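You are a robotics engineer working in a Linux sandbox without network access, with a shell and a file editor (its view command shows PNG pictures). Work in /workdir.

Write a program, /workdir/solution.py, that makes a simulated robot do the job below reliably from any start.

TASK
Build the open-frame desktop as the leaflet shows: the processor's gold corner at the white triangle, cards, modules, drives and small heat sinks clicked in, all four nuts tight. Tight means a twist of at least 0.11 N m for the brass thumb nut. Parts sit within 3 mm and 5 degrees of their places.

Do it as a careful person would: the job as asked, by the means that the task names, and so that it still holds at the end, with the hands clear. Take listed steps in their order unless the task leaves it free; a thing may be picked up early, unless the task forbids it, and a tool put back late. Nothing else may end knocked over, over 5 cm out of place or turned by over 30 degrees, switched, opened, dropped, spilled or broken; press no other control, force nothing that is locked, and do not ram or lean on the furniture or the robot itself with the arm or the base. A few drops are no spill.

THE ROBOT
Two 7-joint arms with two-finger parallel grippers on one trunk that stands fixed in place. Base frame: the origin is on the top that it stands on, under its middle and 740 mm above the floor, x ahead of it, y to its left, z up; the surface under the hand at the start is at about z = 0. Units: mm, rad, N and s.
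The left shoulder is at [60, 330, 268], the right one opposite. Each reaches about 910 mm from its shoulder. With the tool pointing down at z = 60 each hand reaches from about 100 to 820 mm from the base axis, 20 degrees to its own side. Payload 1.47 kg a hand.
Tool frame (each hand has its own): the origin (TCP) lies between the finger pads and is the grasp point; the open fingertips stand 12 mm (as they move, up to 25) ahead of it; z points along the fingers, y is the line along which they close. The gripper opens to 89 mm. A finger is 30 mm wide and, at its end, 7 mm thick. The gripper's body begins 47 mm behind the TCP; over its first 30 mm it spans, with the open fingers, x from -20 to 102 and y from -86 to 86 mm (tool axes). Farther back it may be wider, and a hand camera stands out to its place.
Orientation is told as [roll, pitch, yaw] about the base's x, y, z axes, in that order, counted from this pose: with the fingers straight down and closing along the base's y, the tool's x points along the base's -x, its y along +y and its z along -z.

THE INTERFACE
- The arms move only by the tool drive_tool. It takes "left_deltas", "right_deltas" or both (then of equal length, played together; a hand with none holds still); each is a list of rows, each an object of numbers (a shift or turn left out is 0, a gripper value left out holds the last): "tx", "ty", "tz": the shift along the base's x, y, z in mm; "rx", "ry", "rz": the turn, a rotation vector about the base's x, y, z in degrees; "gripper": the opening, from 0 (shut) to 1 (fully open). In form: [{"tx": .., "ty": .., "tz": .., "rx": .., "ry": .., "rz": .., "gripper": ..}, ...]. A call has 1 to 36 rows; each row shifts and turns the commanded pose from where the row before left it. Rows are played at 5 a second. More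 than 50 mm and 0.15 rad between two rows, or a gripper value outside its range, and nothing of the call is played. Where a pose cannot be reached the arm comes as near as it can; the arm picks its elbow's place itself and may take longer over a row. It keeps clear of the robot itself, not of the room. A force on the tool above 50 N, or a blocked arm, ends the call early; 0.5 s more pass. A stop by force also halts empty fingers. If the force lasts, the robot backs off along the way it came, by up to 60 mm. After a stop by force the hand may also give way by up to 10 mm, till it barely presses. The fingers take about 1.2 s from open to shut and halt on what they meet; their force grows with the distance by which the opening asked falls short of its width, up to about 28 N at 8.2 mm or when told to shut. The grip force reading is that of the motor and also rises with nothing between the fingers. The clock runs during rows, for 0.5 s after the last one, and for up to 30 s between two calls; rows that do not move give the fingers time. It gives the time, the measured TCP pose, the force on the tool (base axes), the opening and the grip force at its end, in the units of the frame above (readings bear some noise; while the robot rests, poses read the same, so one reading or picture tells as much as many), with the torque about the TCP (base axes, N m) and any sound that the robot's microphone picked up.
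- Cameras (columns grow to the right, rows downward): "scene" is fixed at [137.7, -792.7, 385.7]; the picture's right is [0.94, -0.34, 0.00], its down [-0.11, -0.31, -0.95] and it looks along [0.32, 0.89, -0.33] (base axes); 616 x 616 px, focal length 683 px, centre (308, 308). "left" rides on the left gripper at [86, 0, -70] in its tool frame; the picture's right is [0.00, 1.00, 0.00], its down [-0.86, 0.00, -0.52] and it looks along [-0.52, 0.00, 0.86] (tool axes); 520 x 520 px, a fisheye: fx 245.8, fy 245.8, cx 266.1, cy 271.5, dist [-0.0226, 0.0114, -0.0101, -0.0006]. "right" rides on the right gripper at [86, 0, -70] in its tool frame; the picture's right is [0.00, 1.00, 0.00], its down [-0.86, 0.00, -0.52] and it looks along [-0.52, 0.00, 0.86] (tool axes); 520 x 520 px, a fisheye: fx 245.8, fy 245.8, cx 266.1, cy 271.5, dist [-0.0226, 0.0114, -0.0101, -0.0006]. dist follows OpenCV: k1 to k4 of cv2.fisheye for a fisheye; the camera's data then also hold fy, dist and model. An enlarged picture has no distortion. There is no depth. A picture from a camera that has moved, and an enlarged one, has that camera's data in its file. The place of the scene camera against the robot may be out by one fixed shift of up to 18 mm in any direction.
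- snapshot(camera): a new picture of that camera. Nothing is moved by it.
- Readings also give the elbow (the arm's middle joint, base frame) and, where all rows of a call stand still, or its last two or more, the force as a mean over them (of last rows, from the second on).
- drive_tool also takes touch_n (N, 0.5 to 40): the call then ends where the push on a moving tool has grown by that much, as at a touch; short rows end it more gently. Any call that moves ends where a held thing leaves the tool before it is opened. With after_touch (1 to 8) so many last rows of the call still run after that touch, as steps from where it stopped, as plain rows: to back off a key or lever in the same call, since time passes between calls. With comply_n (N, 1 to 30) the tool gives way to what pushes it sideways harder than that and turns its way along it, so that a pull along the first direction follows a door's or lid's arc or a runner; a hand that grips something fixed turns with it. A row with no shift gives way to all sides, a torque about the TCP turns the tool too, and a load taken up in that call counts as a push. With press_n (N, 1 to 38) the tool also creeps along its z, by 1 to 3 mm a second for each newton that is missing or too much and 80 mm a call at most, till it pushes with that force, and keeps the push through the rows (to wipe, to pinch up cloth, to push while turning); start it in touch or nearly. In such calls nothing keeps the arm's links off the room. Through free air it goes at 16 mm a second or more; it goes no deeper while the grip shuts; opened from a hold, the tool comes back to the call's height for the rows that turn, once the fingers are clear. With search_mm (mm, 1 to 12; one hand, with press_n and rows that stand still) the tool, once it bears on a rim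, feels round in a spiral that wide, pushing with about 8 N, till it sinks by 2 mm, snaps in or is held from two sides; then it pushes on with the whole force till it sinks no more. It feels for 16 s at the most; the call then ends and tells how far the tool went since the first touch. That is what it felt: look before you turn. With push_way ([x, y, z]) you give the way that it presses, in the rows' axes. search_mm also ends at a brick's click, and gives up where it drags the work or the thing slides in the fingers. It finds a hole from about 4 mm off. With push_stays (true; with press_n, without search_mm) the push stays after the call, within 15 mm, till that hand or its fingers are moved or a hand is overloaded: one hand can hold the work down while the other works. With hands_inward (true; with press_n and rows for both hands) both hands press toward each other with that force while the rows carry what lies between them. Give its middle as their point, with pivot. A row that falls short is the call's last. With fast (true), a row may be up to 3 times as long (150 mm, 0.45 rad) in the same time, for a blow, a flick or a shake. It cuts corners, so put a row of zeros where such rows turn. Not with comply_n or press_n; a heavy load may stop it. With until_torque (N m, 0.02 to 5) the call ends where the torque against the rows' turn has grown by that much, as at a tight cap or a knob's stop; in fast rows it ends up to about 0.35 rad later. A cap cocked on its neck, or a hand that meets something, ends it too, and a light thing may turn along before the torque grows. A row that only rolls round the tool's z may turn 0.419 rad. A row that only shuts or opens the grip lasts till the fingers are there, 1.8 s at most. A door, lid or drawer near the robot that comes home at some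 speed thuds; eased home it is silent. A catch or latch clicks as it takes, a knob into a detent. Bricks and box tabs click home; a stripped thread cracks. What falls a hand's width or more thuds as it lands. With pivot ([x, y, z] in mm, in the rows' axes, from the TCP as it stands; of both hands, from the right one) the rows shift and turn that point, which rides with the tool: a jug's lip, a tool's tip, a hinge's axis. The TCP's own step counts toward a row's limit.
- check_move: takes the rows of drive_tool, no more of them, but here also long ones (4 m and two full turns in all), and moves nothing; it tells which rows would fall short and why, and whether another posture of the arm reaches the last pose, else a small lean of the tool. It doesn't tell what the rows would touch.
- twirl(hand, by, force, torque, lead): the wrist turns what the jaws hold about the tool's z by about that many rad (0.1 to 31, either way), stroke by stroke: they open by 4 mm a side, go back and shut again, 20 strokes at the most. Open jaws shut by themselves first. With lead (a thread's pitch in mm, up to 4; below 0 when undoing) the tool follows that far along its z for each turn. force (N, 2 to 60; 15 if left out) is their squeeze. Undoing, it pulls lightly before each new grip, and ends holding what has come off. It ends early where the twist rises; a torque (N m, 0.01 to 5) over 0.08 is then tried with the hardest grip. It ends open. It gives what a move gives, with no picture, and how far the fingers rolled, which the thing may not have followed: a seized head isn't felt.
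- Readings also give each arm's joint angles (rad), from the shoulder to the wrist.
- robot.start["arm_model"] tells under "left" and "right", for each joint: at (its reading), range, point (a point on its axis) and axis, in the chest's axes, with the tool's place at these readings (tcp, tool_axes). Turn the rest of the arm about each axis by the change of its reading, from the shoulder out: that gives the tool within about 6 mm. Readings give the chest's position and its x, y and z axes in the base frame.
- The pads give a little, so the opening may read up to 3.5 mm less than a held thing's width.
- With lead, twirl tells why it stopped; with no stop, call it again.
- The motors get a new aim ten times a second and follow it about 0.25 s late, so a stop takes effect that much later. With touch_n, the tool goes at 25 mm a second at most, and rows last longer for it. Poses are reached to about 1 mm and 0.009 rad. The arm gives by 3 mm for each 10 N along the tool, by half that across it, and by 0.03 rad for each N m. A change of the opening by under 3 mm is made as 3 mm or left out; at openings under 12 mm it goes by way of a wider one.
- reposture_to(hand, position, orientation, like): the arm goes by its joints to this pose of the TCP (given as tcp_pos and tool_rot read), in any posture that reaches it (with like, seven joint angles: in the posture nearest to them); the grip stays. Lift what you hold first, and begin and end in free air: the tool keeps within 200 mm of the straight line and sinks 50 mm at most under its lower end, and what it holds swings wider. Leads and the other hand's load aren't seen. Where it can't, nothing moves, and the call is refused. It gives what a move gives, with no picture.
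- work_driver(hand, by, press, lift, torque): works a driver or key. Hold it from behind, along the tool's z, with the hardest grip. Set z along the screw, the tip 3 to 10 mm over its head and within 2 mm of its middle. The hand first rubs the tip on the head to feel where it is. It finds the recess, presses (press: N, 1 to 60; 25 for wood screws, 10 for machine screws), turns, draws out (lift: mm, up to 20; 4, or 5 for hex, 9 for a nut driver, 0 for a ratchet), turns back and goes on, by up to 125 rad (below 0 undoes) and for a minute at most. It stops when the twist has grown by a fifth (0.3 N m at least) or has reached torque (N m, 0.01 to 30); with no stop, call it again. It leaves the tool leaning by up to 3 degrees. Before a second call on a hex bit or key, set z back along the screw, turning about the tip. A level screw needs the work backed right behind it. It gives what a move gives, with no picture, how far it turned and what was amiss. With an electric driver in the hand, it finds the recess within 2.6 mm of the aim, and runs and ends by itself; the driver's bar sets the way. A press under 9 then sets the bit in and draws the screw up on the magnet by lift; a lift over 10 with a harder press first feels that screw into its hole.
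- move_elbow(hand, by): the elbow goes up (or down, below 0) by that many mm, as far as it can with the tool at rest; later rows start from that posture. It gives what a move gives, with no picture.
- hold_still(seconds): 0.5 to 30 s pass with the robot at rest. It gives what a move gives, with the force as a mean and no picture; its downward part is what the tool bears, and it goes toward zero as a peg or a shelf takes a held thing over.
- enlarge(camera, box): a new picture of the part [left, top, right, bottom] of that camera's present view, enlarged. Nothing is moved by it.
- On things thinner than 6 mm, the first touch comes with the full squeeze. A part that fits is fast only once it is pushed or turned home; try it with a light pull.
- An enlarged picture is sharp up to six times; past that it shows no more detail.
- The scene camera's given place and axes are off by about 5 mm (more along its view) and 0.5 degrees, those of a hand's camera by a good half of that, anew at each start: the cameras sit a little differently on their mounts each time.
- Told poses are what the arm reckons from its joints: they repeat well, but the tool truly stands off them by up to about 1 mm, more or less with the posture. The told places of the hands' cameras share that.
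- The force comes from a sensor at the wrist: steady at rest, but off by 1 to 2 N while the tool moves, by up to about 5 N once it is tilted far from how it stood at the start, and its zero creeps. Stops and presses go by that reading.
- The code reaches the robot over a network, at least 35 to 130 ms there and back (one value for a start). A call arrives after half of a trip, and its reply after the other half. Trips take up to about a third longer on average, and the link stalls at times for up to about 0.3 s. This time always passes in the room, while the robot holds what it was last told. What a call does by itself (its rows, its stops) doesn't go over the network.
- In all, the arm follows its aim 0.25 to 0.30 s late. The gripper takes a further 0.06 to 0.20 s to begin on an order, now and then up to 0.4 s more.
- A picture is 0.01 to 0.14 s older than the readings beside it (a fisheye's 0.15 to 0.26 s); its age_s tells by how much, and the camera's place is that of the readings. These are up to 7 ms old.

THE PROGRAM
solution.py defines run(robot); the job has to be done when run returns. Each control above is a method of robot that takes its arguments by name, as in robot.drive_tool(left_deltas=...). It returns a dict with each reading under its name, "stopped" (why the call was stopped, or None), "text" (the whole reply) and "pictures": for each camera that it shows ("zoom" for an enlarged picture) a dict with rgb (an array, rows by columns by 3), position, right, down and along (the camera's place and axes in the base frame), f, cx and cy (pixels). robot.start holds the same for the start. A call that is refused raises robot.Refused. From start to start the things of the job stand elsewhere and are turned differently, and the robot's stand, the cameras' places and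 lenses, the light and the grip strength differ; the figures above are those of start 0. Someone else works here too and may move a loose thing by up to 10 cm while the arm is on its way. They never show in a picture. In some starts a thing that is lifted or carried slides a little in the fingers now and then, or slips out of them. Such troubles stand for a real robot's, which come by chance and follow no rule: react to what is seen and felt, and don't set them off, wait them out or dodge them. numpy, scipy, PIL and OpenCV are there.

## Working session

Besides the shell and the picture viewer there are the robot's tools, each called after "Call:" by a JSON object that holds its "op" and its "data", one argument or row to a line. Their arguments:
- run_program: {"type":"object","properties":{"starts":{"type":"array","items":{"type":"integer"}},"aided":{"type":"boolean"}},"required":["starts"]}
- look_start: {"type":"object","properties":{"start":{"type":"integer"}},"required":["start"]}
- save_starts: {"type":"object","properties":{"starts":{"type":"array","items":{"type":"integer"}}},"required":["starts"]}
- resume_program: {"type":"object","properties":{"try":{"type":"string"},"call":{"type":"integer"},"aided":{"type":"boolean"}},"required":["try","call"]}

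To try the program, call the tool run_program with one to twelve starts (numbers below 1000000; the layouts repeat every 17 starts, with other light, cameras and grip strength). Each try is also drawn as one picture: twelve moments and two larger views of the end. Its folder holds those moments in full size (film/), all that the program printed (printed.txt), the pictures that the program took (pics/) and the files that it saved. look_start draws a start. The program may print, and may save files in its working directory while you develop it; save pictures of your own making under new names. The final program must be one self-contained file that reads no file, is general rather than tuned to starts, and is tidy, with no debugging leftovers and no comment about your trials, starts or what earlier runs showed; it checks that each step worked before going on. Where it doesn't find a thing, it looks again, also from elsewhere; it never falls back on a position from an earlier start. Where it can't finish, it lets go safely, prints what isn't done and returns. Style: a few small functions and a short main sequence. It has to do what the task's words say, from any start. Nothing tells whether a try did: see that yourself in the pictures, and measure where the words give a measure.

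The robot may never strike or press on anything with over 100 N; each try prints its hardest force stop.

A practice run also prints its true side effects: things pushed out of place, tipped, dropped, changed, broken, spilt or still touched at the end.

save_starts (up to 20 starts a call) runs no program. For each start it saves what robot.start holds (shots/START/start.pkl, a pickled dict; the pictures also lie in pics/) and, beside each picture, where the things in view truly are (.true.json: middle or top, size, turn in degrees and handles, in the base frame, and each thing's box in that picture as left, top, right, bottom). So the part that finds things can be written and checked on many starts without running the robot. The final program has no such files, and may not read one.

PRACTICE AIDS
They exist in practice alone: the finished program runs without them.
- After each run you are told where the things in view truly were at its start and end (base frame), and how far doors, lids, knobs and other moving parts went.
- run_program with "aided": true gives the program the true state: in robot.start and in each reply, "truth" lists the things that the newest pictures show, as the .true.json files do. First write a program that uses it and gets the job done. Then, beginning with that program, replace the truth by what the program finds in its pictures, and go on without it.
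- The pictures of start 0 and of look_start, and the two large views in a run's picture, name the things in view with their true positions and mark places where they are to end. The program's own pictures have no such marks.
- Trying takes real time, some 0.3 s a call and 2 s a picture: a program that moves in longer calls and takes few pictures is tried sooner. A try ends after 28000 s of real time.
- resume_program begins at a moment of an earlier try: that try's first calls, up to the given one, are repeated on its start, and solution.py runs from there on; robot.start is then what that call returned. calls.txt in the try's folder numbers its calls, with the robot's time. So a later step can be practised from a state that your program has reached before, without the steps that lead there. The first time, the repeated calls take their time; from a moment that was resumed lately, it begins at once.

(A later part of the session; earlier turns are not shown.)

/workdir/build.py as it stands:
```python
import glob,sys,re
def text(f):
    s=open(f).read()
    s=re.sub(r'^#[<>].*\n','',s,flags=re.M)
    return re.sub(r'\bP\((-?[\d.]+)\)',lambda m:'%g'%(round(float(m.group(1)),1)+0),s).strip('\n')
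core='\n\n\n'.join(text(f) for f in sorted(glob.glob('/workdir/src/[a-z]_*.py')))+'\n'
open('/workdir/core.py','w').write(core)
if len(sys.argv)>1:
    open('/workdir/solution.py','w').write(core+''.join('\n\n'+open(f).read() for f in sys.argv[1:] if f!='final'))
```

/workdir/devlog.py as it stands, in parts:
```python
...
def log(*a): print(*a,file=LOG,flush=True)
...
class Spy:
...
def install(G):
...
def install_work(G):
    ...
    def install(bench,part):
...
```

```bash
cd /workdir; cat src/i_find.py src/e_robot.py; cat exp.py exp_drop.py
```

```text
# ---------------------------------------------------------------- finding things

WHOLE_TABLE = np.array([330, 110]), 600
SURE = 0.24  # the quality of a fit from which on a thing counts as seen


def sweep(bench):
    """Views of the whole table."""
    views = []
    for y, x in itertools.product(np.linspace(bench.left - 110, -330, 5), (130, 320, 510)):
        with contextlib.suppress(Trouble):
            views.append(bench.look(ring((x, y, 0), 175), 400))
    return views


def follow(bench, thing, views):
    """Takes note of where the frame or a rack now stands."""
    def fitted(guess, spread):
        return fit(thing.shape, guess, showing(views, thing.middle), np.array(spread), bench.sights(thing), finest=0.35)

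    thing.put(refit(fitted, thing.place, [1.5, 1.5, 0.2, 0.002, 0.002, 0.008], [20, 20, 0.2, 0.002, 0.002, 0.12])[0])


def resweep(bench, part):
    """The first views of the whole table once more, marked with where the part may have come to."""
    views = []
    for old in bench.first_views:
        with contextlib.suppress(Trouble):
            view = bench.look_again(old)
            explained = view.covered([other.sight for other in bench.parts if other.done])
            view.novelty = np.maximum(view.changes_since(old) * (1 - 0.7 * explained), view.covered([(part.shape, part.first_place)]))
            views.append(view)
    if not views:
        raise Trouble("the cameras cannot get over the table")
    for thing in (bench.frame, *bench.racks):
        follow(bench, thing, views)
    return views


def views_round(bench, thing, count):
    """Close views of a thing, each from another side."""
    views = []
    for _ in range(count):
        views.append(bench.look(thing.outline(14), max(260, 190 + thing.shape.radius), views))
    return views


def search(bench, thing, views, around, radius, marked=()):
    """The most likely place of a thing near around, and its quality."""
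    if isinstance(thing, Rack):
        known, middle = bench.sights(thing, *bench.parts) + [bench.walls], thing.stock.middle
        return best_of(fit(thing.stocked, place @ pose(middle, turn * Z) @ pose(-middle), showing(views, placed(place, middle)),
                           np.array([3, 3, 0.3, 0.003, 0.003, 0.04]), known, finest=0.35) for turn in (0, np.pi)
                       for place, _ in Hunt(thing.stock, views, around, radius + 60, known).finds([UPRIGHT], floors=(8, 8))[:3])
    if not isinstance(thing, Part):
        known, spin = ([bench.frame.sight], 0.25) if thing is bench.leaflet else ([], np.pi)
        return best_of(Hunt(thing.shape, views, around, radius, known).finds([UPRIGHT], spin=spin)[0] for _ in range(2))
    if thing.strayed:
        return search_strayed(bench, thing, views, around, radius, marked)
    return search_part(bench, thing, views, around, radius)


def search_part(bench, part, views, around, radius):
    """Tries the places where a part should be, and then the ways in which it may stand or lie near around."""
    solid, finds = bench.bodies(part, *bench.parts), []
    hunt = Hunt(part.shape, views, around, radius, bench.sights(part, *bench.racks) + [bench.walls], [rack.sight for rack in bench.racks],
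                credit=lambda places: np.clip(1.8 + part.body.at(places).clearance(solid, 0) / 5, 0.2, 1))

    def tried(place, spread):
        return fit(part.shape, place, showing(views, placed(place, part.shape.middle)), np.array(spread), hunt.others)

    if part.local is not None and radius < 50:
        finds.append(tried(part.place, [2, 2, 1, 0.03, 0.03, 0.04]))
    if part.home and np.linalg.norm(part.holder[:2, 3] - around[:2]) < 1.5 * radius:
        finds.append(refit(tried, part.holder, [1.2, 1.2, 0.4, 0.005, 0.005, 0.01], [1.2, 1.2, 0.4, 0.08, 0.08, 0.02]))
        if finds[-1][1] > SURE:
            return finds[-1]
    on_rack = part.home is not None
    finds.append(hunt.finds([UPRIGHT], [0.15 * on_rack], (0, 9 * on_rack), np.pi if on_rack else np.pi / len(part.seats))[0])
    finds += [hunt.finds([rest], [0.3 * on_rack], (0, 9 * on_rack))[0] for rest in part.lying]
    return best_of(finds)


def search_strayed(bench, part, views, around, radius, marked=()):
    """Looks for a part that has fallen, in any position and on top of anything, where the marked views allow it."""
    def credit(places):
        return np.clip(freshness(part.shape, places, marked) / 0.5, 0.15, 1) if marked else 1

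    def favoured(place, spread):
        place, quality = hunt.fitted(place, spread)
        return place, 1.15 * quality

    under = bench.sights(part)
    relief = relief_of(under, around, radius + 2 * part.shape.radius)
    hunt = Hunt(part.shape, views, around, radius, [bench.walls], under, relief, credit)
    finds = hunt.finds(part.rests, (0.3, 1.6), (-min(part.shape.radius / 3, 20), 6))
    if part.local is not None:
        finds.append(hunt.fitted(part.place, [5, 5, 5, 0.1, 0.1, 0.1]))
    for place, height in [(raised(bench.frame.place @ part.seats[0], 2), 2)] + ([(part.holder, 0.4)] if part.home else []):
        if np.linalg.norm(placed(place, part.shape.middle)[:2] - around[:2]) < 1.5 * radius:
            finds.append(favoured(place, [1, 1, height, 0.02, 0.02, 0.01]))
    best = best_of(finds)[0]
    finds += [hunt.fitted(best @ turn, [2, 2, 2, 0.04, 0.04, 0.04]) for turn in part.lookalikes]
    return best_of(finds + [favoured(settled(part.shape, best_of(finds)[0], relief), [1.5, 1.5, 0.4, 0.015, 0.015, 0.04])])


def locate(bench, thing):
    """Finds a thing from close by: where it was last seen, else anywhere on the table, or where that has changed."""
    best = (thing.place, 0.0), []
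    for attempt, where in enumerate(("changed", "changed", "anywhere") if thing.strayed else ("there", "there", "anywhere", "changed")):
        with contextlib.suppress(Trouble):
            marked = resweep(bench, thing) if where == "changed" and isinstance(thing, Part) else []
            thing.strayed |= bool(marked)
            if where != "there":
                thing.put(search(bench, thing, marked or sweep(bench), *WHOLE_TABLE, marked)[0])
            views = views_round(bench, thing, 2 + thing.strayed)
            best = max(best, (search(bench, thing, views, thing.middle, 22, marked), views), key=lambda found: found[0][1])
        (place, quality), views = best
        if quality > SURE - 0.025 * attempt:
            thing.put(place)
            thing.first_place = thing.first_place if thing.strayed else place
            return views
    thing.put(place)
    raise Trouble(f"the {thing.name} was not found")


def calibrate(bench, arm):
    """Finds how the arm's camera sits on its mount, from views of the frame with the hand turned four ways."""
    frame = bench.frame
    middle = placed(frame.place, np.array([-45.0, 0, BOARD]))
    bearing = np.arctan2(*(middle - arm.foot)[1::-1])
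    views = []
    for heading in (50, 135, 225, 310):
        with contextlib.suppress(Trouble):
            views.append(bench.look(ring(middle, 135), 280, heading=bearing + heading * DEG, arms=[arm]))
    if len(views) < 2:
        return 0.0
    place, quality = fit(frame.shape, frame.place, views, np.array([5, 5, 0.5, 0.002, 0.002, 0.02]),
                         mount_spread=np.array([3, 3, 3, 0.005, 0.005, 0.005]))
    if quality > 0.2:
        frame.put(place)
    else:
        arm.mount[:] = np.eye(4)
    return quality


def find_parts(bench, views):
    """Finds the parts, big ones first. Doubtful ones are looked for again among the rest."""
    doubtful = {part: (None, -1) for part in sorted(bench.parts, key=lambda part: -part.shape.radius)}
    for needed in (0.32, 0.3, 0.25, -1):
        for part in list(doubtful):
            found = (search_strayed if needed < 0 else search_part)(bench, part, views, *WHOLE_TABLE)
            doubtful[part] = best_of([doubtful[part], found])
            if doubtful[part][1] > needed:
                part.first_place = doubtful.pop(part)[0]
                part.put(part.first_place)


def survey(bench):
    """Calibrates the cameras, and finds the walls and every thing."""
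    views = [arm.first_view for arm in bench.arms]
    bench.frame.put(search(bench, bench.frame, views, np.array([330, 130]), 200)[0])
    for arm in bench.arms:
        if calibrate(bench, arm) < 0.2:
            locate(bench, bench.frame)
            calibrate(bench, arm)
    leaflet = search(bench, bench.leaflet, views, np.array([620, 100]), 200)
    bench.leaflet.put(leaflet[0])
    bench.unknown = bench.unknown[[0, 2]]
    bench.first_views = sweep(bench)
    views = list(bench.first_views)
    bench.leaflet.put(best_of([leaflet, search(bench, bench.leaflet, views, bench.leaflet.middle, 120)])[0])
    bench.set_walls(table_edge(views, 0, bench.leaflet.place[0, 3] + 120), table_edge(views, 1, bench.left - 40) + 6)
    for rack in bench.racks:
        rack.put(search(bench, rack, views, *WHOLE_TABLE)[0])
        views += locate(bench, rack)
    find_parts(bench, views)
    bench.unknown = Boxes.of([(195, 400, -40, 200, 0, 60)]).at(bench.racks[0].place)
POSTURES = [(0, 0), (0.6, 0), (-0.6, 0), (0, 1.5), (0, -1.5), (1.1, 0), (-1.1, 0)]  # elbow swivel, wrist twist
PARKED = np.array([0, -0.8, 0, 1.7, 0, 1.65, 0])
NO_BOXES = Boxes.of([])


def strain(joints):
    """How awkward postures are."""
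    return (np.abs(joints[..., 2]) + np.abs(joints[..., 4]) + np.abs(joints[..., 6]) / 2) / 4 + 0.15 / np.abs(joints[..., 5])


class Arm(Kinematics):
    """One arm: its readings, its hand camera and its moves."""

    def __init__(self, robot, side):
        super().__init__(robot.start, side)
        self.robot, self.side = robot, side
        self.other, self.held, self.held_gap, self.clicks = None, None, 0.0, 0
        self.read(robot.start)
        self.aim = self.place
        self.mount = np.eye(4)  # the camera's true pose in its told one
        self.tint = tint_of(robot.start["pictures"][side]["rgb"][:345])
        self.first_view = self.view_of(robot.start["pictures"][side])

    def read(self, reply):
        self.joints, self.gap = np.array(reply[self.side + "_joint angles"]), reply[self.side + "_finger_gap"]
        turn = Rotation.from_euler("xyz", reply[self.side + "_tool_rot"]).as_rotvec()
        self.place = pose(reply[self.side + "_tcp_pos"], turn) @ TOOL_DOWN
        self.force = np.array(reply[self.side + "_contact_force"])

    def call(self, control, **arguments):
        try:
            reply = getattr(self.robot, control)(**arguments)
        except self.robot.Refused as refusal:
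            raise Refusal(f"{control} was refused: {refusal}") from None
        self.read(reply)
        self.other.read(reply)
        self.clicks += "snap" in reply.get("heard", "")
        if reply["stopped"] or control == "twirl" or "press_n" in arguments:
            self.aim = self.place
        for arm in (self, self.other):
            if arm.held and arm.gap < arm.held_gap / 2:
                raise Trouble(f"the {arm.lose().name} slipped out of the fingers")
        return reply

    def lose(self):
        """Takes note that the held part now lies somewhere below the hand."""
        part, self.held = self.held, None
        part.put(raised(part.place, -part.outline()[:, 2].min()))
        part.strayed = True
        return part

    def hand(self):
        """The hand and what it holds, in the tool's axes."""
        return hand_boxes(self.gap) + (self.held.body.at(self.held.local) if self.held else NO_BOXES)

    def boxes(self, joints):
        return self.link_boxes(joints) + hand_boxes(self.gap).at(self.tool(joints))

    def room_for(self, joints, hand, scene):
        """The clearance of the arm, and of a hand on it, from the scene and from the arm itself."""
        links, hand = self.link_boxes(joints), hand.at(self.tool(joints))
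        upper, fore = links[:5], links[10:]
        return np.minimum.reduce([links[2:].clearance(scene) - 8, hand.clearance(scene),
                                  (hand + fore).clearance(upper) - 8, hand.clearance(links[5:10]) - 8])

    def postures(self, stops, hand, scene, margin):
        """For each of many ways, a posture at its first stop from which the tool gets to the others; and whether there is one."""
        joints, found = np.zeros((len(stops[0]), 7)), np.zeros(len(stops[0]), bool)
        for swivel, twist in POSTURES:
            left = np.flatnonzero(~found)
            for k, tools in enumerate(stops):
                if len(left) and k == 0:
                    bent, reached = self.solve(tools[left], self.guess(tools[left], swivel, twist), swivel)
                    joints[left] = bent
                elif len(left):
                    bent, reached = self.solve(tools[left], joints[left], rounds=8)
                if len(left):
                    left = left[reached][self.room_for(bent[reached], NO_BOXES if k else hand, scene) >= (0 if k else margin)]
            found[left] = True
        return joints, found

    def route(self, goal, scene):
        """Postures by way of which the arm gets to the goal without touching anything."""
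        hand, ends = self.hand(), np.array([self.joints, goal])
        margin = min(20, self.room_for(ends, hand, scene).min() - 1.5)

        def free(a, b):
            steps = np.linspace(a, b, 2 + int(np.abs(b - a).max() / 0.04))
            return self.room_for(steps, hand, scene).min() >= margin

        def detours(end, spread):
            shifts = np.array([(0, 0, 0), (0, 0, 50), (0, 0, 110), (0, 0, 190)] * 3, float)
            shifts[4:] += RNG.normal(0, spread, (8, 3))
            vias, reached = self.solve(pose(shifts) @ self.tool(end), end, rounds=10)
            return [end] + [via for via in vias[1:][reached[1:]] if free(end, via)]

        if free(*ends):
            return [goal]
        for spread in (40, 80, 120, 120):
            pairs = itertools.product(detours(ends[0], spread), detours(ends[1], spread))
            for a, b in sorted(pairs, key=lambda vias: np.abs(np.diff([ends[0], *vias, goal], axis=0)).sum())[1:50]:
                if free(a, b):
                    return [via for via in (a, b) if np.abs(via - ends).max(1).min() > 1e-6] + [goal]
        raise Trouble(f"there is no free way for the {self.side} arm")

    def travel(self, goal, scene):
        if np.abs(goal - self.joints).max() > 0.04:
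            for joints in self.route(goal, scene):
                self.swing(joints)

    def swing(self, goal, splits=3):
        """Goes straight by the joints: in stages, where the tool would stray far or the robot refuses the whole way."""
        tools = self.tool(np.linspace(self.joints, goal, 13))
        path, chord = tools[:, :3, 3], np.linspace(*tools[[0, -1], :3, 3], 13)
        reply = None
        if not splits or np.linalg.norm(path - chord, axis=1).max() < 120 and path[:, 2].min() > chord[:, 2].min() - 35:
            turn = Rotation.from_matrix((tools[-1] @ inv(TOOL_DOWN))[:3, :3]).as_euler("xyz")
            with contextlib.suppress(Refusal) if splits else contextlib.nullcontext():
                reply = self.call("reposture_to", hand=self.side, position=path[-1].tolist(), orientation=turn.tolist(), like=goal.tolist())
        if reply is None:
            self.swing((self.joints + goal) / 2, splits - 1)
            self.swing(goal, splits - 1)
        elif reply["stopped"]:
            raise Trouble(reply["stopped"])
        else:
            self.aim = tools[-1]

    def drive(self, rows, **options):
        return self.call("drive_tool", **{self.side + "_deltas": rows}, **options)

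    def slide(self, goal, speed=150, **options):
        """Takes the tool along a straight line. Tells whether it got there."""
        step = step_between(self.aim, goal)
        count = int(np.clip(np.ceil(max(np.linalg.norm(step[:3]) * 5 / speed, np.linalg.norm(step[3:]) / 0.12)), 1, 36))
        row = dict(zip(("tx", "ty", "tz", "rx", "ry", "rz"), (np.r_[step[:3], step[3:] / DEG] / count).tolist()))
        self.aim = goal
        return not self.drive([row] * count, **options)["stopped"]

    def lower(self, depth, speed=12):
        """Lowers the hand till it touches something. Tells whether it did."""
        return not self.slide(raised(self.aim, -depth), speed, touch_n=4)

    def press(self, force):
        """Pushes straight down in small steps, till something clicks, gives way or bears the force; then eases off."""
        clicks, start, idle = self.clicks, self.place, self.force
        for _ in range(18):
            push, drift = self.force - idle, step_between(start, self.place)[:3]
            if self.clicks > clicks or push[2] > force - 1.5 or drift[2] < -3:
                break
            step = np.r_[np.clip(0.1 * push[:2] - 0.7 * drift[:2], -1, 1), -min(2 + push[2] / 4, 4, 0.4 * (force - push[2]))]
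            self.slide(pose(step) @ self.aim)
        self.slide(self.place, speed=30)

    def feel_round(self, radius):
        self.drive([{"tz": 0}] * 5, press_n=10, push_way=[0, 0, -1], search_mm=radius)

    def rock(self, point, turn):
        """Pushes down while the tool turns about a point: to one side, to the other and back."""
        rows = [dict(zip(("rx", "ry", "rz"), (way * turn / DEG / 4).tolist())) for way in np.repeat((0, 1, -1, -1, 1), 4)]
        self.drive(rows, press_n=12, push_way=[0, 0, -1], pivot=(point - self.place[:3, 3]).tolist())

    def open_to(self, gap):
        self.drive([{"gripper": float(np.clip(gap / OPEN, 0, 1))}])

    def view_of(self, picture, points=None):
        return View(picture, self.mount, self.tint, [(hand_shape(round(self.gap)), self.place)], (self, self.joints, points))

    def look_at(self, points, widest=170):
        """An enlarged picture that holds the points."""
        self.call("hold_still", seconds=0.5)
        pixels = pixels_of(self.first_view.lens, placed(inv(self.place @ CAMERA_IN_TOOL @ self.mount), points)).clip(60, 460)
        middle, half = (pixels.max(0) + pixels.min(0)) / 2, np.clip(np.ptp(pixels, axis=0).max() / 2, 42, widest)
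        box = np.r_[middle - half, middle + half].clip(20, 500)
        return self.view_of(self.robot.enlarge(camera=self.side, box=box.tolist())["pictures"]["zoom"], points)

    def viewpoint(self, target, distance, scene, unlike=(), heading=None):
        """A posture from which the camera sees the target from above, if possible from a new side."""
        count = 160
        lean, bearing = 40 * DEG * RNG.random(count), 2 * np.pi * RNG.random(count)
        sights = pose(turn=lean[:, None] * np.c_[np.cos(bearing), np.sin(bearing), np.zeros(count)])
        yaw = 2 * np.pi * RNG.random(count) if heading is None else heading + RNG.normal(0, 0.2, count)
        cameras = pose(target) @ sights @ backed(downward(np.zeros(3), yaw), distance) @ pose(turn=np.pi / 2 * Z)
        tools = cameras @ pose(turn=-16 * DEG * X) @ inv(CAMERA_IN_TOOL)
        joints, found = self.postures([tools], self.hand(), scene, 20)
        ray = Boxes.of([(0, 0, 0, 0, 60, distance - 130, 12)]).at(cameras)
        found &= np.minimum(ray.clearance(scene), ray.clearance(self.link_boxes(joints)) - 15) > 0
        cost = 2 * lean + 0.3 * np.abs(joints - self.joints).max(1) + np.abs(joints[:, 2]) / 2
        for view in unlike:
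            cost += 4 * np.maximum(0, 0.55 - np.arccos(unit(target - view.camera[:3, 3]) @ cameras[:, :3, 2].T * 0.9999))
        if not found.any():
            raise Trouble(f"the {self.side} camera has no view of {np.round(target)}")
        return joints[np.argmin(np.where(found, cost, np.inf))]
import sys; sys.path.insert(0,'/workdir')
import devlog
_run=run
def run(robot):
    devlog.install(globals()); devlog.install_work(globals())
    _run(devlog.Spy(robot))
import sys; sys.path.insert(0,'/workdir')
import devlog
_run=run
def run(robot):
    devlog.install(globals()); devlog.install_work(globals())
    dice=devlog.DICE
    devlog.PLAN.update({int(k):str(dice.choice(['low','lift','carry','carry','hover'])) for k in dice.choice(19,7,replace=False)})
    devlog.log('PLAN',devlog.PLAN)
    _run(devlog.Spy(robot))
```

```bash
cd /workdir; cat src/c_vision.py
```

```text
# ---------------------------------------------------------------- pictures

CAMERA_IN_TOOL = pose((86, 0, -70), -31.1 * DEG * Y) @ pose(turn=np.pi / 2 * Z)
STEPS = np.arange(-14, 15)  # where a picture is read across an expected edge


def pixels_of(lens, points):
    """Where points, given in a camera's axes, show in its picture."""
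    if "dist" in lens:
        off_axis = np.linalg.norm(points[..., :2], axis=-1, keepdims=True)
        angle = np.arctan2(off_axis, points[..., 2:])
        flat = unit(points[..., :2]) * angle * np.polyval(np.r_[lens["dist"][::-1], 1], angle ** 2)
    else:
        flat = points[..., :2] / np.maximum(points[..., 2:], 1e-3)
    return flat * lens["f"] + [lens["cx"] - 0.5, lens["cy"] - 0.5]


def tones(rgb):
    """Two measures of hue and one of brightness."""
    red, green, blue = np.moveaxis(np.log(np.maximum(rgb, 0) + 18), -1, 0)
    return np.stack([red - green, blue - green, (red + green + blue) / 3], -1)


def likeness(rgb, colours):
    """How like the palette's colours the given ones are, from 0 to 1."""
    seen, palette = tones(rgb), PALETTE[colours]
    offset = seen - tones(palette[..., :3] * (rgb.sum(-1) / palette[..., :3].sum(-1))[..., None])
    offset[..., 2] = seen[..., 2] - tones(palette[..., :3])[..., 2]
    return np.exp(-((offset / palette[..., [3, 3, 4]]) ** 2).sum(-1) / 2)


def table_gains(rgb, slack):
    """The gains of red, green and blue that bring the table, where it shows, to its colour."""
    small = cv2.resize(rgb.astype(np.float32), (52, 52), interpolation=cv2.INTER_AREA).reshape(-1, 3)
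    off_hue = np.linalg.norm((tones(small) - tones(PALETTE[0, :3]))[:, :2], axis=1)
    table = small[(off_hue < slack) & (small.min(1) > 35) & (small.max(1) < 250)]
    return 1.1 * PALETTE[0, :3] / np.median(table[table[:, 1] >= np.median(table[:, 1])], 0) if len(table) > 200 else np.ones(3)


def tint_of(rgb):
    """The gains that take a camera's colour cast out, from a picture that shows much of the table."""
    tint = np.ones(3)
    for slack in (0.14, 0.1, 0.07):
        tint = tint * table_gains(rgb * tint, slack)
    return tint / tint[1]


class View:
    """A picture with the pose of its camera and the things that ride with it."""
    novelty = 1.0  # a half-size map of where a thing that is looked for may have come to

    def __init__(self, picture, mount, tint, riders, station):
        self.rgb, self.mount, self.riders = picture["rgb"], mount, riders
        self.station = station  # how to take it again
        self.lens = {key: picture[key] for key in ("f", "cx", "cy", "dist") if key in picture}
        told = pose_of_axes(*(picture[key] for key in ("position", "right", "down", "along")))
        self.told = pose(told[:3, 3], turn_of(told))
        self.gains = tint * table_gains(self.rgb * tint, 0.08)[1]

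    @property
    def camera(self):
        return self.told @ self.mount

    def pixels(self, points):
        return pixels_of(self.lens, placed(inv(self.camera), points))

    def shows(self, points, border=3):
        pixels = self.pixels(points)
        return ((pixels > border) & (pixels < len(self.rgb) - 1 - border)).all(-1)

    def rays(self, pixels):
        flat = (pixels - [self.lens["cx"] - 0.5, self.lens["cy"] - 0.5]) / self.lens["f"]
        if "dist" in self.lens:
            angles = np.linspace(0, 1.5, 100)
            bent = angles * np.polyval(np.r_[self.lens["dist"][::-1], 1], angles ** 2)
            flat = unit(flat) * np.tan(np.interp(np.linalg.norm(flat, axis=1, keepdims=True), bent, angles))
        return turned(self.camera, unit(np.c_[flat, np.ones(len(flat))]))

    def colours(self, pixels, blur=0.7):
        """The balanced colours at a table of pixels."""
        image = cv2.GaussianBlur(self.rgb.astype(np.float32), (0, 0), blur)
        pixels = pixels.astype(np.float32)
        return cv2.remap(image, pixels[..., 0], pixels[..., 1], cv2.INTER_LINEAR, borderMode=cv2.BORDER_REPLICATE) * self.gains

    def hits(self, rays, things):
        """The depth, colour and normal of what the rays meet first among (shape, pose) pairs."""
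        depths, colours, normals = np.full(len(rays), 1e4), np.full(len(rays), -1), np.zeros((len(rays), 3))
        for shape, place in list(things) + self.riders:
            depth, faces = shape.cast(placed(inv(place), self.camera[:3, 3]), rays @ place[:3, :3])
            nearer = depth < depths
            depths[nearer], colours[nearer] = depth[nearer], shape.colours[faces[nearer]]
            normals[nearer] = turned(place, shape.normals[faces[nearer]])
        return depths, colours, normals

    def grid(self, step):
        return np.stack(np.meshgrid(*[np.arange((step - 1) / 2, len(self.rgb), step)] * 2), -1)

    def layers(self, things):
        """Coarse half-size maps of the depth and the colour of the things."""
        grid, size = self.grid(6), (len(self.rgb) // 2,) * 2
        return [cv2.resize(layer.reshape(grid.shape[:2]), size, interpolation=cv2.INTER_NEAREST)
                for layer in self.hits(self.rays(grid.reshape(-1, 2)), things)[:2]]

    def covered(self, things):
        """A half-size map of where the things show."""
        return cv2.dilate(np.float32(self.layers(things)[1] >= 0), np.ones((5, 5)))

    def changes_since(self, old):
        """A half-size map of how surely each pixel differs from an older view that was taken from the same place."""
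        grid, eye = self.grid(2), self.camera[:3, 3]
        rays = self.rays(grid.reshape(-1, 2))
        before = old.pixels(eye - rays * eye[2] / rays[:, 2:]).reshape(grid.shape)
        now, was = (np.log(view.colours(pixels, 1) + 30).astype(np.float32) for view, pixels in ((self, grid), (old, before)))
        flow = cv2.calcOpticalFlowFarneback(*(100 * image.mean(2) for image in (now, was)), None, 0.5, 3, 41, 3, 5, 1.2, 0)
        shifted = cv2.remap(was, np.float32(grid / 2 - 0.25 + flow), None, cv2.INTER_LINEAR, borderMode=cv2.BORDER_REPLICATE)
        excess = np.min([np.linalg.norm(now - np.clip(now, cv2.erode(image, None), cv2.dilate(image, None)), axis=2)
                         for image in (was, shifted)], 0)
        return cv2.dilate(excess ** 4 / (excess ** 4 + 0.1 ** 4), None)

    def sees(self, points, things):
        seen = self.shows(points)
        sight = points[seen] - self.camera[:3, 3]
        seen[seen] = self.hits(unit(sight), things)[0] > np.linalg.norm(sight, axis=1) - 0.3
        return seen


@dataclass
class Trace:
    """Points on the edges that a view should show, and the edges that its picture has across each of them."""
    points: np.ndarray
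    across: np.ndarray  # in pixels per step
    weights: np.ndarray
    places: np.ndarray  # in steps
    strengths: np.ndarray


def trace(view, shape, place, others, grain, limit):
    """Reads the picture across the shape's edges, in steps of about grain mm."""
    things = [(shape, place)] + others
    points, along = placed(place, shape.edges[0]), turned(place, shape.edges[1])
    chosen = RNG.permutation(np.flatnonzero(view.shows(points)))[:3 * limit]
    chosen = chosen[view.sees(points[chosen], things)]
    points, along = points[chosen], along[chosen]
    pixels = view.pixels(points)
    tangents = view.pixels(points + 0.01 * along) - pixels
    scale = view.lens["f"] / np.linalg.norm(placed(place, shape.middle) - view.camera[:3, 3])
    weights = np.minimum(1, np.linalg.norm(tangents, axis=1) * 100 / scale)
    tangents = unit(tangents)
    across = tangents[:, ::-1] * [1, -1]
    (depth_a, colour_a, normal_a), (depth_b, colour_b, normal_b) = (
        view.hits(view.rays(pixels + side * across), things) for side in (-0.8, 0.8))
    crease, jump = (normal_a * normal_b).sum(1) < 0.8, np.abs(depth_a - depth_b) > 4
    weights *= np.where(colour_a != colour_b, 1, 0.4 * (crease | jump))
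    kept = np.flatnonzero(weights > 0.1)[:limit]
    if len(kept) == 0:
        return None
    step = max(0.6, grain * scale)
    line = pixels[kept, None] + step * STEPS[:, None] * across[kept, None]
    rgb = view.colours(np.vstack([line + 1.5 * step * k * tangents[kept, None] for k in (-1, 0, 1)]), 0.8 * step)
    rgb = rgb.reshape(3, len(kept), -1, 3).mean(0)
    slope = np.linalg.norm(np.gradient(rgb, axis=1), axis=2)
    before, here, after = slope[:, 1:-3], slope[:, 2:-2], slope[:, 3:-1]
    places = STEPS[2:-2] + np.clip((after - before) / (2 * np.maximum(2 * here - before - after, 1e-6)), -0.5, 0.5)
    contrast = np.linalg.norm(rgb[:, 4:] - rgb[:, :-4], axis=2) / (25 + (rgb[:, 4:] + rgb[:, :-4]).mean(2) / 2)
    strengths = (here >= before) * (here > after) * contrast ** 2 / (contrast ** 2 + 0.2 ** 2)
    for colour, side in ((colour_a[kept, None], rgb[:, :-4]), (colour_b[kept, None], rgb[:, 4:])):
        strengths *= np.where(colour < 0, 1, 0.45 + 0.55 * likeness(side, colour) ** 0.25)
    lighter = tones(PALETTE[colour_b, :3])[:, 2] - tones(PALETTE[colour_a, :3])[:, 2]
    marking = (~crease & ~jump & (np.abs(lighter) > 0.45))[kept, None]
    strengths[marking & (lighter[kept, None] * (rgb[:, 4:] - rgb[:, :-4]).sum(2) < 0)] *= 0.2
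    return Trace(points[kept], across[kept] / step, weights[kept], places, strengths)


def align(rates, traces, offset, tries):
    """The change, in standard deviations, that lays the traces' points on edges; and the share that then lies on one."""
    weights, places, strengths = (np.concatenate([getattr(t, key) for t in traces]) for key in ("weights", "places", "strengths"))
    change = np.zeros(rates.shape[1])
    nearness = strengths @ np.exp(-np.subtract.outer(STEPS[2:-2], STEPS) ** 2 / 3) / (1 + strengths.sum(1, keepdims=True) / 8)
    reach = np.minimum(1, 5 / np.sqrt((rates ** 2).mean(0) + 1e-9))
    for width in (1, 0.5, 0.3, 0.15) if tries else ():
        changes = change + width * reach * RNG.normal(size=(tries, len(change))) * (np.arange(tries) > 0)[:, None]
        steps = np.clip(np.rint(changes @ rates.T), STEPS[0], STEPS[-1]).astype(int) - STEPS[0]
        scores = nearness[np.arange(len(weights)), steps] @ weights / weights.sum()
        change = changes[np.argmax(scores - 0.002 * ((changes + offset) ** 2).sum(1))]
    for width in (2, 1.6, 1.3, 1.1, 1, 1, 1, 1):
        pull = strengths * np.exp(-((places - (rates @ change)[:, None]) / width) ** 2 / 2)
        trust = weights * pull.sum(1) / (pull.sum(1) + 0.25) * min(1, 100 / weights.sum())
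        aims = (pull * places).sum(1) / (pull.sum(1) + 1e-9)
        change = np.linalg.solve(rates.T * trust @ rates + np.eye(len(change)), rates.T @ (trust * aims) - offset)
    return change, weights @ np.minimum(1, 1.6 * pull.sum(1)) / weights.sum()


def colour_match(shape, place, views, others):
    """The share of the shape's visible surface that has its colour in the views."""
    points, faces = (values[:500] for values in shape.skin)
    points, match, total = placed(place, points), 0, 1e-9
    for view in views:
        seen = view.sees(points, [(shape, place)] + others)
        if seen.any():
            facing = np.abs((turned(place, shape.normals[faces[seen]]) * unit(points[seen] - view.camera[:3, 3])).sum(1))
            match += facing @ likeness(view.colours(view.pixels(points[seen])[None])[0], shape.colours[faces[seen]]) ** 0.25
            total += facing.sum()
    return match / total


def fit(shape, guess, views, spread, others=(), axes=np.eye(4), mount_spread=np.zeros(6), finest=0.0, stretch=0.0):
    """Lays the shape's edges on those in the views. Gives its pose and how well it fits, from 0 to 1.

    spread tells how far the guess may be out, along and about the given axes, and stretch how far its size may be, as a share.
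    Each view may be a little out too; with a mount_spread the mount that the views share is corrected in place.
    """
    others, basis = list(others), np.kron(np.eye(2), axes[:3, :3]) * spread
    centred, mount = guess @ pose(shape.middle), views[0].mount.copy()
    slack = 0.0015 if len(views) > 1 else 0
    views = [copy.copy(view) for view in views]
    told = [view.told for view in views]
    zooms = [stretch * placed(inv(view.camera), centred[:3, 3]) for view in views]

    def arranged(state):
        if np.any(mount_spread):
            views[0].mount[:] = mount @ nudged(np.eye(4), state[6:12] * mount_spread)
        for view, was, zoom, slip in zip(views, told, zooms, state[12:].reshape(-1, 3)):
            view.told = was @ pose(slip[2] * zoom, np.r_[slip[:2] * slack, 0])
        return nudged(centred, basis @ state[:6]) @ pose(-shape.middle)

    state, support = np.zeros(12 + 3 * len(views)), 0
    grain = (np.max(spread[:3]) + np.max(spread[3:]) * shape.radius / 2 + np.max(mount_spread)) / 6
    pixel = min(np.linalg.norm(centred[:3, 3] - view.camera[:3, 3]) / view.lens["f"] for view in views)
    finest = max(finest, 0.6 * pixel, 0.12)
    grains = np.geomspace(max(grain, finest), finest, 2 + int(np.log2(max(grain / finest, 1))))
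    for grain in grains:
        place, traces, rates = arranged(state), [], []
        for k, view in enumerate(views):
            found = trace(view, shape, place, others, grain, 250 if grain > finest else 700)
            if found is not None:
                local = placed(inv(view.camera), found.points)
                slopes = np.stack([pixels_of(view.lens, local + 0.01 * axis) - pixels_of(view.lens, local) for axis in np.eye(3)], 1)
                slopes = 100 * (slopes * found.across[:, None]).sum(2)
                outer, of_camera = turned(view.camera, slopes), -np.c_[slopes, np.cross(local, slopes)]
                rate = np.zeros((len(local), len(state)))
                rate[:, :6] = np.c_[outer, np.cross(found.points - placed(place, shape.middle), outer)] @ basis
                rate[:, 6:12] = of_camera * mount_spread
                rate[:, 12 + 3 * k:15 + 3 * k] = np.c_[of_camera[:, 3:5] * slack, of_camera[:, :3] @ zooms[k]]
                traces.append(found)
                rates.append(rate)
        if sum(found.weights.sum() for found in traces) < 8:
            return guess, 0.0
        change, support = align(np.vstack(rates), traces, state, 300 if grain > finest else 0)
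        state += change
    place = arranged(state)
    return place, support * colour_match(shape, place, views, others)


def refit(fitted, guess, spread, wide, rivals=()):
    """A fit within spread of the guess, unless one within wide of it, or of a rival guess, is far better."""
    near = best = fitted(guess, spread)
    for starts, gain in (([guess], 1.3), (rivals, 1.7)):
        if len(starts):
            far = fitted(best_of(fitted(start, wide) for start in starts)[0], spread)
            best = best_of([best, far]) if far[1] > gain * max(near[1], 0.12) + 0.03 else best
    return best


def clue_maps(view, shape, known, under):
    """Half-size maps of how much each pixel speaks for the ground, for each of the shape's colours and, last, for an edge."""
    rgb = cv2.pyrDown(view.rgb).astype(np.float32) * view.gains
    (depth, taken), (ground_depth, ground) = view.layers(known), view.layers(under)
    taken, ground = (taken >= 0) & (depth <= ground_depth), ground.clip(0)
    slope = np.linalg.norm(np.concatenate(np.gradient(np.log(rgb + 40), axis=(0, 1)), 2), axis=2)
    bare = np.maximum(likeness(rgb, 0), likeness(rgb, ground)) ** 0.4 / (1 + (cv2.blur(slope, (3, 3)) / 0.12) ** 4)
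    maps = np.zeros((len(PALETTE) + 1,) + rgb.shape[:2], np.float32)
    for colour in set(shape.colours):
        like = likeness(rgb, colour) ** 0.5
        maps[colour] = np.clip(np.log((like + 0.02) / (like.mean() + 0.05)), -1.5, 1.5) + 0.5 - bare
        maps[colour][cv2.dilate(np.uint8(ground == colour), np.ones((3, 3))) > 0] *= 0.3
    edges = slope ** 2 / (slope ** 2 + 0.15 ** 2)
    maps[-1] = cv2.GaussianBlur(edges, (0, 0), 1) - 0.5 * cv2.GaussianBlur(edges, (0, 0), 6)
    maps = np.minimum(maps, maps * view.novelty)
    maps[0] = np.maximum(bare, 1 - view.novelty) - 0.8
    taken[[0, -1]] = taken[:, [0, -1]] = True
    maps[:, taken] = 0
    return maps


def clue_points(shape, rest):
    """Points on the faces that show in a rest, on the ground round it and on the edges; their normals, and their maps."""
    def open_above(points):
        above = placed(inv(rest), 1e4 * Z)
        return shape.cast(above, unit(points - above))[0] > np.linalg.norm(points - above, axis=1) - 1

    (points, faces), edges = shape.skin, RNG.permutation(shape.edges[0])[:400]
    odds = open_above(points + 2 * shape.normals[faces]) * (0.25 + turned(rest, shape.normals[faces])[:, 2].clip(0))
    odds /= np.sqrt(np.bincount(shape.colours[faces], odds) + 1)[shape.colours[faces]]
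    shown, edges = RNG.choice(len(faces), 110, p=odds / odds.sum()), edges[open_above(edges)][:60]
    corners, outward = placed(rest, shape.corners), ring(0, 1, 32)
    sides = ConvexHull(corners[:, :2] - corners[:, :2].mean(0)).equations
    rates = outward[:, :2] @ sides[:, :2].T / (6 - sides[:, 2])
    halo = np.r_[corners[:, :2].mean(0), corners[:, 2].min()] + outward / rates.max(1)[:, None]
    facing = unit(np.c_[sides[rates.argmax(1), :2], np.full(32, 0.2)])
    return (np.vstack([points[shown], placed(inv(rest), halo), edges]).astype(np.float32),
            np.vstack([shape.normals[faces[shown]], turned(inv(rest), facing)]),
            np.r_[shape.colours[faces[shown]], np.zeros(32, int), np.full(len(edges), -1)])


def clue_scores(shape, points, normals, layers, places, views, maps):
    """A quick, rough measure of how well the shape fits the views at each of many places."""
    scores, counts = np.zeros(len(places)), np.zeros(len(places))
    for view, layer_maps in zip(views, maps):
        shown = view.shows(placed(places, shape.middle), 20)
        in_camera = (inv(view.camera) @ places[shown]).astype(np.float32)
        pixels = np.clip(pixels_of(view.lens, placed(in_camera, points)) / 2 + 0.5, 0, layer_maps.shape[1] - 1).astype(int)
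        clues = layer_maps[layers, pixels[..., 1], pixels[..., 0]]
        sight = np.einsum("nji,nj->ni", in_camera[:, :3, :3], unit(in_camera[:, :3, 3]))
        facing = np.maximum(0, -sight @ normals.T)
        for group, weight in ((np.flatnonzero(layers > 0), 1), (np.flatnonzero(layers == 0), 2)):
            scores[shown] += weight * (clues[:, group] * facing[:, group]).sum(1) / (facing[:, group].sum(1) + len(group) / 40)
        scores[shown] += 3 * clues[:, layers < 0].mean(1)
        counts += shown
    return scores / (counts + 0.1)


def freshness(shape, places, views):
    """For each place, how much of the shape's edges would lie where the views that show it best have changed."""
    shares = np.full((len(views) + 1,) + places.shape[:-2], 0.15)
    points = placed(places, shape.edges[0][::1 + len(shape.edges[0]) // 80])
    for k, view in enumerate(views):
        columns, rows = np.moveaxis(np.clip(view.pixels(points) / 2, 0, len(view.novelty) - 1).astype(int), -1, 0)
        shares[k] = (view.novelty[rows, columns] * view.shows(points)).mean(-1)
    return np.sort(shares, 0)[-2:].mean(0)


def likely_spots(shape, layers, views, maps, height, around, radius, count):
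    """Many spots near around, most of them where the views show the shape's colours and edges at the height for that spot."""
    shares = np.r_[np.bincount(layers[layers > 0], minlength=len(PALETTE)) / (layers > 0).sum(), 2]
    spots = RNG.uniform(-radius, radius, (5 * count, 2)) + around[:2]
    spots, odds = np.c_[spots, height(spots)], np.full(len(spots), 1e-6)
    for view, layer_maps in zip(views, maps):
        size = 1 + shape.radius * view.lens["f"] / view.camera[2, 3] / 6
        likely = cv2.GaussianBlur(np.maximum(np.tensordot(shares, np.maximum(layer_maps, -0.3), 1), 0), (0, 0), size)
        shown = view.shows(spots)
        columns, rows = (view.pixels(spots[shown]) / 2).astype(int).T
        odds[shown] = np.maximum(odds[shown], likely[rows, columns] ** 2)
    return spots[RNG.choice(len(spots), count, p=odds / odds.sum()), :2]


def relief_of(things, around, radius):
    """A function that gives the height of the things over points near around."""
    steps, eye = np.arange(-radius, radius, 3.0), np.r_[around[:2], 1e5]
    sight = np.stack(np.meshgrid(steps, steps, -eye[2], indexing="ij"), -1).reshape(-1, 3)
    depths = np.min([shape.cast(placed(inv(place), eye), unit(sight) @ place[:3, :3])[0] for shape, place in things], 0)
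    heights = np.maximum(0, np.linalg.norm(sight, axis=1) - depths).reshape(len(steps), -1)

    def relief(points):
        cells = np.clip((points[..., :2] - around[:2] + radius) / 3 + 0.5, 0, len(steps) - 1).astype(int)
        return heights[cells[..., 0], cells[..., 1]]
    return relief


def settled(shape, place, relief):
    """The nearest pose in which the shape lies level on one of its sides, on what is under it."""
    corners = np.vstack([rings.reshape(-1, 3) for rings in massive(shape.solids)])
    sides = ConvexHull(corners).equations
    normals, heights = turned(place, sides[:, :3]), -sides @ np.r_[shape.skin[0].mean(0), 1]
    down = normals[np.argmin(heights + 1e3 * np.maximum(0, 0.95 + normals[:, 2]))]
    place = nudged(place @ pose(shape.middle), np.r_[0, 0, 0, np.cross(Z, down)]) @ pose(-shape.middle)
    feet = placed(place, corners)
    return raised(place, np.median(relief(feet)) - feet[:, 2].min())


def flat(points):
    return np.zeros(points.shape[:-1])


class Hunt:
    """The search for a shape near around. The known things hide what lies behind them; it may lie on those under it."""

    def __init__(self, shape, views, around, radius, known=(), under=(), relief=flat, credit=lambda places: 1):
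        self.shape, self.views, self.around, self.radius, self.others = shape, views, around, radius, [*known, *under]
        self.relief, self.credit = relief, credit
        self.maps = [clue_maps(view, shape, known, under) for view in views]
        hull = shape.corners[ConvexHull(shape.corners).vertices]
        self.feet = hull if relief is flat else np.vstack([hull, shape.skin[0][:50]])

    def hopes(self, rest, lean, floors, spin):
        """Rough (place, score) pairs for the shape lying about in a rest, between floors above the relief."""
        shape, count = self.shape, int(np.clip(100 * self.radius, 9000, 24000))
        points, normals, layers = clue_points(shape, rest)
        middle = points[layers != 0].mean(0)

        def places_of(states):
            places = pose(states[:, :3] * [1, 1, 0], states[:, 3:] * [1, 1, 0]) @ pose(turn=states[:, 3:] * Z) @ rest @ pose(-middle)
            feet = placed(places, self.feet)
            places[:, 2, 3] += np.maximum((self.relief(feet) - feet[..., 2]).max(1) + np.clip(states[:, 2], *floors), -feet[..., 2].min(1))
            return places

        height = np.mean(floors) - turned(rest, self.feet - middle)[:, 2].min()
        states = np.c_[likely_spots(shape, layers, self.views, self.maps, lambda spots: self.relief(spots) + height, self.around, self.radius, count),
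                       RNG.uniform((floors[0], -lean / 2, -lean / 2, -spin), (floors[1], lean / 2, lean / 2, spin), (count, 4))]
        jitter = np.array([shape.radius / 8, shape.radius / 8, np.ptp(floors) / 2, *[min(lean / 2, 0.3)] * 2, spin / 16])
        for keep in (80, 50, 30, 20, 14, 10, 7):
            scores = clue_scores(shape, points, normals, layers, places_of(states), self.views, self.maps)
            best = peaks(states, scores, max(shape.radius / 3, self.radius / 40), 2 * keep)
            scores = scores[best] + self.credit(places_of(states[best])) - 1
            order = np.argsort(-scores)[:keep]
            scores, best = scores[order], states[best[order]]
            states = np.repeat(best, 50, 0)
            states += jitter * RNG.normal(size=states.shape) * RNG.random((len(states), 1)) * (np.arange(len(states)) % 50 > 0)[:, None]
            jitter *= 0.75
        return list(zip(places_of(best), scores))

    def fitted(self, place, spread):
        """The fit from a place. Its quality counts less where little of the shape would show."""
        views = showing(self.views, placed(place, self.shape.middle))
        place, quality = fit(self.shape, place, views, np.array(spread), self.others, finest=0.35)
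        shown = np.mean([view.sees(placed(place, self.shape.skin[0][:100]), self.others).mean() for view in views])
        return place, quality * self.credit(place) * min(1, shown / 0.6)

    def finds(self, rests, leans=(0,), floors=(0, 0), spin=np.pi):
        """(Pose, quality) pairs for the shape lying about in the rests, the best first."""
        spread = np.array([2.5, 2.5, 0.3 + np.ptp(floors) / 4, *[0.003 + min(max(leans) / 3, 0.12)] * 2, 0.06])
        hopes = [self.hopes(rest, lean, floors, spin) for rest in rests for lean in leans]
        further = sorted((hope for kind in hopes for hope in kind[1:]), key=lambda hope: -hope[1])
        finds = [self.fitted(place, spread) for place, _ in [kind[0] for kind in hopes] + further[:8]]
        for wider in (5, 3, 4, 2):
            finds.append(self.fitted(best_of(finds)[0], spread * [wider, wider, 1, 1, 1, wider ** 0.5]))
        return sorted(finds, key=lambda found: -found[1])


def peaks(states, scores, apart, count):
    """The best states that differ in place or turn."""
    best, scores = [], scores.copy()
    while len(best) < count and scores.max() > -99:
        best.append(scores.argmax())
        offsets = states - states[best[-1]]
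        scores[(np.hypot(*offsets.T[:2]) < apart) & (np.cos(offsets[:, 5]) > 0.85)] = -99
    return np.array(best)


def best_of(finds):
    return max(finds, key=lambda found: found[1])


def showing(views, point):
    """The few views that show a point best."""
    ranked = sorted(views, key=lambda view: np.abs(view.pixels(point) - len(view.rgb) / 2).max())
    return ranked[:1] + [view for view in ranked[1:3] if view.shows(point, 20)]


def table_edge(views, axis, start):
    """How far beyond start the table's blue reaches along the base's x or y."""
    along, across = np.meshgrid(np.arange(start, 860.0), np.arange(250, 680, 5) if axis else np.arange(-350, 650, 8))
    points = np.stack([across, along, 0 * along] if axis else [along, across, 0 * along], -1)
    blue = np.zeros(along.shape, bool)
    for view in views:
        rgb = view.colours(view.pixels(points))
        blue |= view.shows(points) & (likeness(rgb * 122 / (rgb[..., 1:2] + 1), 0) > 0.05) & (rgb[..., 2] > 50)
    share = np.convolve(blue.mean(0), np.ones(5) / 5, "same")
    drop = share[:-45] - np.lib.stride_tricks.sliding_window_view(share[6:], 40).max(1)
    return along[0, np.argmax(drop) + 3]
```

```bash
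cd /workdir; cat > exp_sub.py <<'E'
import sys; sys.path.insert(0,'/workdir')
import devlog
_run=run
KEEP=[0,3,4,5,13]
def run(robot):
    devlog.install(globals()); devlog.install_work(globals())
    dice=devlog.DICE
    devlog.PLAN.update({k:str(dice.choice(['low','lift','carry','carry','hover'])) for k in (0,5,13)})
    devlog.log('PLAN',devlog.PLAN)
    s0=globals()['survey']
    def survey(bench):
        s0(bench); bench.steps=[[bench.parts[k]] for k in KEEP]
    globals()['survey']=survey
    _run(devlog.Spy(robot))
E
python3 build.py exp_sub.py; python3 -c "import solution"
```

```text
(no output)
```

Call:
{"op": "run_program", "data": {
  "starts": [39,44],
  "aided": true
}}

```text
start 39: the program ran to its end; ended at 1675 s after 905 calls; force stops 0; side effects: none; picture: runs/020_start39/film.png
truly, at the start (base frame, mm): computer frame middle [296.0, 230.0, 40.0], turned -87.0 degrees; processor middle [447.0, -81.0, 20.0], turned -87.0 degrees; processor cooler middle [336.0, -149.0, 13.0], turned -86.0 degrees; cooler fan middle [133.0, -199.0, 8.0], turned 121.0 degrees; network card middle [470.0, 629.0, 44.0], turned -90.0 degrees; graphics card middle [454.0, 582.0, 44.0], turned -91.0 degrees; memory stick middle [455.0, 535.0, 26.0], turned -90.0 degrees; memory stick middle [455.0, 491.0, 26.0], turned -90.0 degrees; teal disk drive middle [540.0, -208.0, 61.0], turned -87.0 degrees; orange disk drive middle [495.0, -210.0, 61.0], turned -87.0 degrees; purple disk drive middle [450.0, -213.0, 61.0], turned -87.0 degrees; power module middle [576.0, -150.0, 10.0], turned 43.0 degrees; flash module middle [522.0, -87.0, 30.0], turned -87.0 degrees; coin cell middle [519.0, -42.0, 18.0], turned -87.0 degrees; chipset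 heat sink middle [249.0, -253.0, 7.0], turned 57.0 degrees; regulator heat sink middle [369.0, -252.0, 8.0], turned -147.0 degrees
truly, at the end (base frame, mm): computer frame middle [296.0, 230.0, 40.0], turned -87.0 degrees; processor middle [321.0, 234.0, 28.0], turned -87.0 degrees; processor cooler middle [321.0, 234.0, 44.0], turned -87.0 degrees; cooler fan middle [320.0, 234.0, 64.0], turned 93.0 degrees; network card middle [470.0, 629.0, 44.0], turned -90.0 degrees; graphics card middle [454.0, 582.0, 44.0], turned -91.0 degrees; memory stick middle [455.0, 535.0, 26.0], turned -90.0 degrees; memory stick middle [455.0, 491.0, 26.0], turned -90.0 degrees; teal disk drive middle [540.0, -208.0, 61.0], turned -87.0 degrees; orange disk drive middle [495.0, -210.0, 61.0], turned -87.0 degrees; purple disk drive middle [450.0, -213.0, 61.0], turned -87.0 degrees; power module middle [576.0, -150.0, 10.0], turned 43.0 degrees; flash module middle [522.0, -86.0, 30.0], turned -87.0 degrees; coin cell middle [520.0, -41.0, 18.0], turned -86.0 degrees; chipset heat sink middle [249.0, -253.0, 7.0], turned 57.0 degrees; regulator heat sink middle [369.0, -252.0, 8.0], turned -147.0 degrees
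FAILED coin cell

start 44: the program ran to its end; ended at 1393 s after 796 calls; force stops 0; side effects: none; picture: runs/020_start44/film.png
truly, at the start (base frame, mm): computer frame middle [299.0, 92.0, 40.0], turned -3.0 degrees; processor middle [426.0, -243.0, 20.0], turned -87.0 degrees; processor cooler middle [338.0, -158.0, 13.0], turned -78.0 degrees; cooler fan middle [470.0, -129.0, 8.0], turned -90.0 degrees; network card middle [427.0, 446.0, 44.0], turned -90.0 degrees; graphics card middle [412.0, 399.0, 44.0], turned -90.0 degrees; memory stick middle [413.0, 351.0, 26.0], turned -90.0 degrees; memory stick middle [413.0, 307.0, 26.0], turned -90.0 degrees; teal disk drive middle [518.0, -370.0, 61.0], turned -87.0 degrees; orange disk drive middle [473.0, -373.0, 61.0], turned -87.0 degrees; purple disk drive middle [428.0, -375.0, 61.0], turned -87.0 degrees; power module middle [499.0, -294.0, 29.0], turned -87.0 degrees; flash module middle [501.0, -249.0, 30.0], turned -87.0 degrees; coin cell middle [498.0, -204.0, 18.0], turned -87.0 degrees; chipset heat sink middle [186.0, -388.0, 7.0], turned -4.0 degrees; regulator heat sink middle [309.0, -335.0, 11.0], turned -63.0 degrees
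truly, at the end (base frame, mm): computer frame middle [298.0, 91.0, 40.0], turned -3.0 degrees; processor middle [296.0, 117.0, 28.0], turned -3.0 degrees; processor cooler middle [296.0, 116.0, 44.0], turned -3.0 degrees; cooler fan middle [296.0, 116.0, 64.0], turned -3.0 degrees; network card middle [427.0, 446.0, 44.0], turned -90.0 degrees; graphics card middle [412.0, 399.0, 44.0], turned -90.0 degrees; memory stick middle [413.0, 351.0, 26.0], turned -90.0 degrees; memory stick middle [413.0, 307.0, 26.0], turned -90.0 degrees; teal disk drive middle [518.0, -369.0, 61.0], turned -87.0 degrees; orange disk drive middle [473.0, -372.0, 61.0], turned -87.0 degrees; purple disk drive middle [428.0, -374.0, 61.0], turned -87.0 degrees; power module middle [499.0, -293.0, 29.0], turned -87.0 degrees; flash module middle [501.0, -248.0, 30.0], turned -87.0 degrees; coin cell middle [152.0, 11.0, 34.0], turned -3.0 degrees; chipset heat sink middle [186.0, -388.0, 7.0], turned -4.0 degrees; regulator heat sink middle [309.0, -335.0, 11.0], turned -63.0 degrees
FAILED coin cell
```

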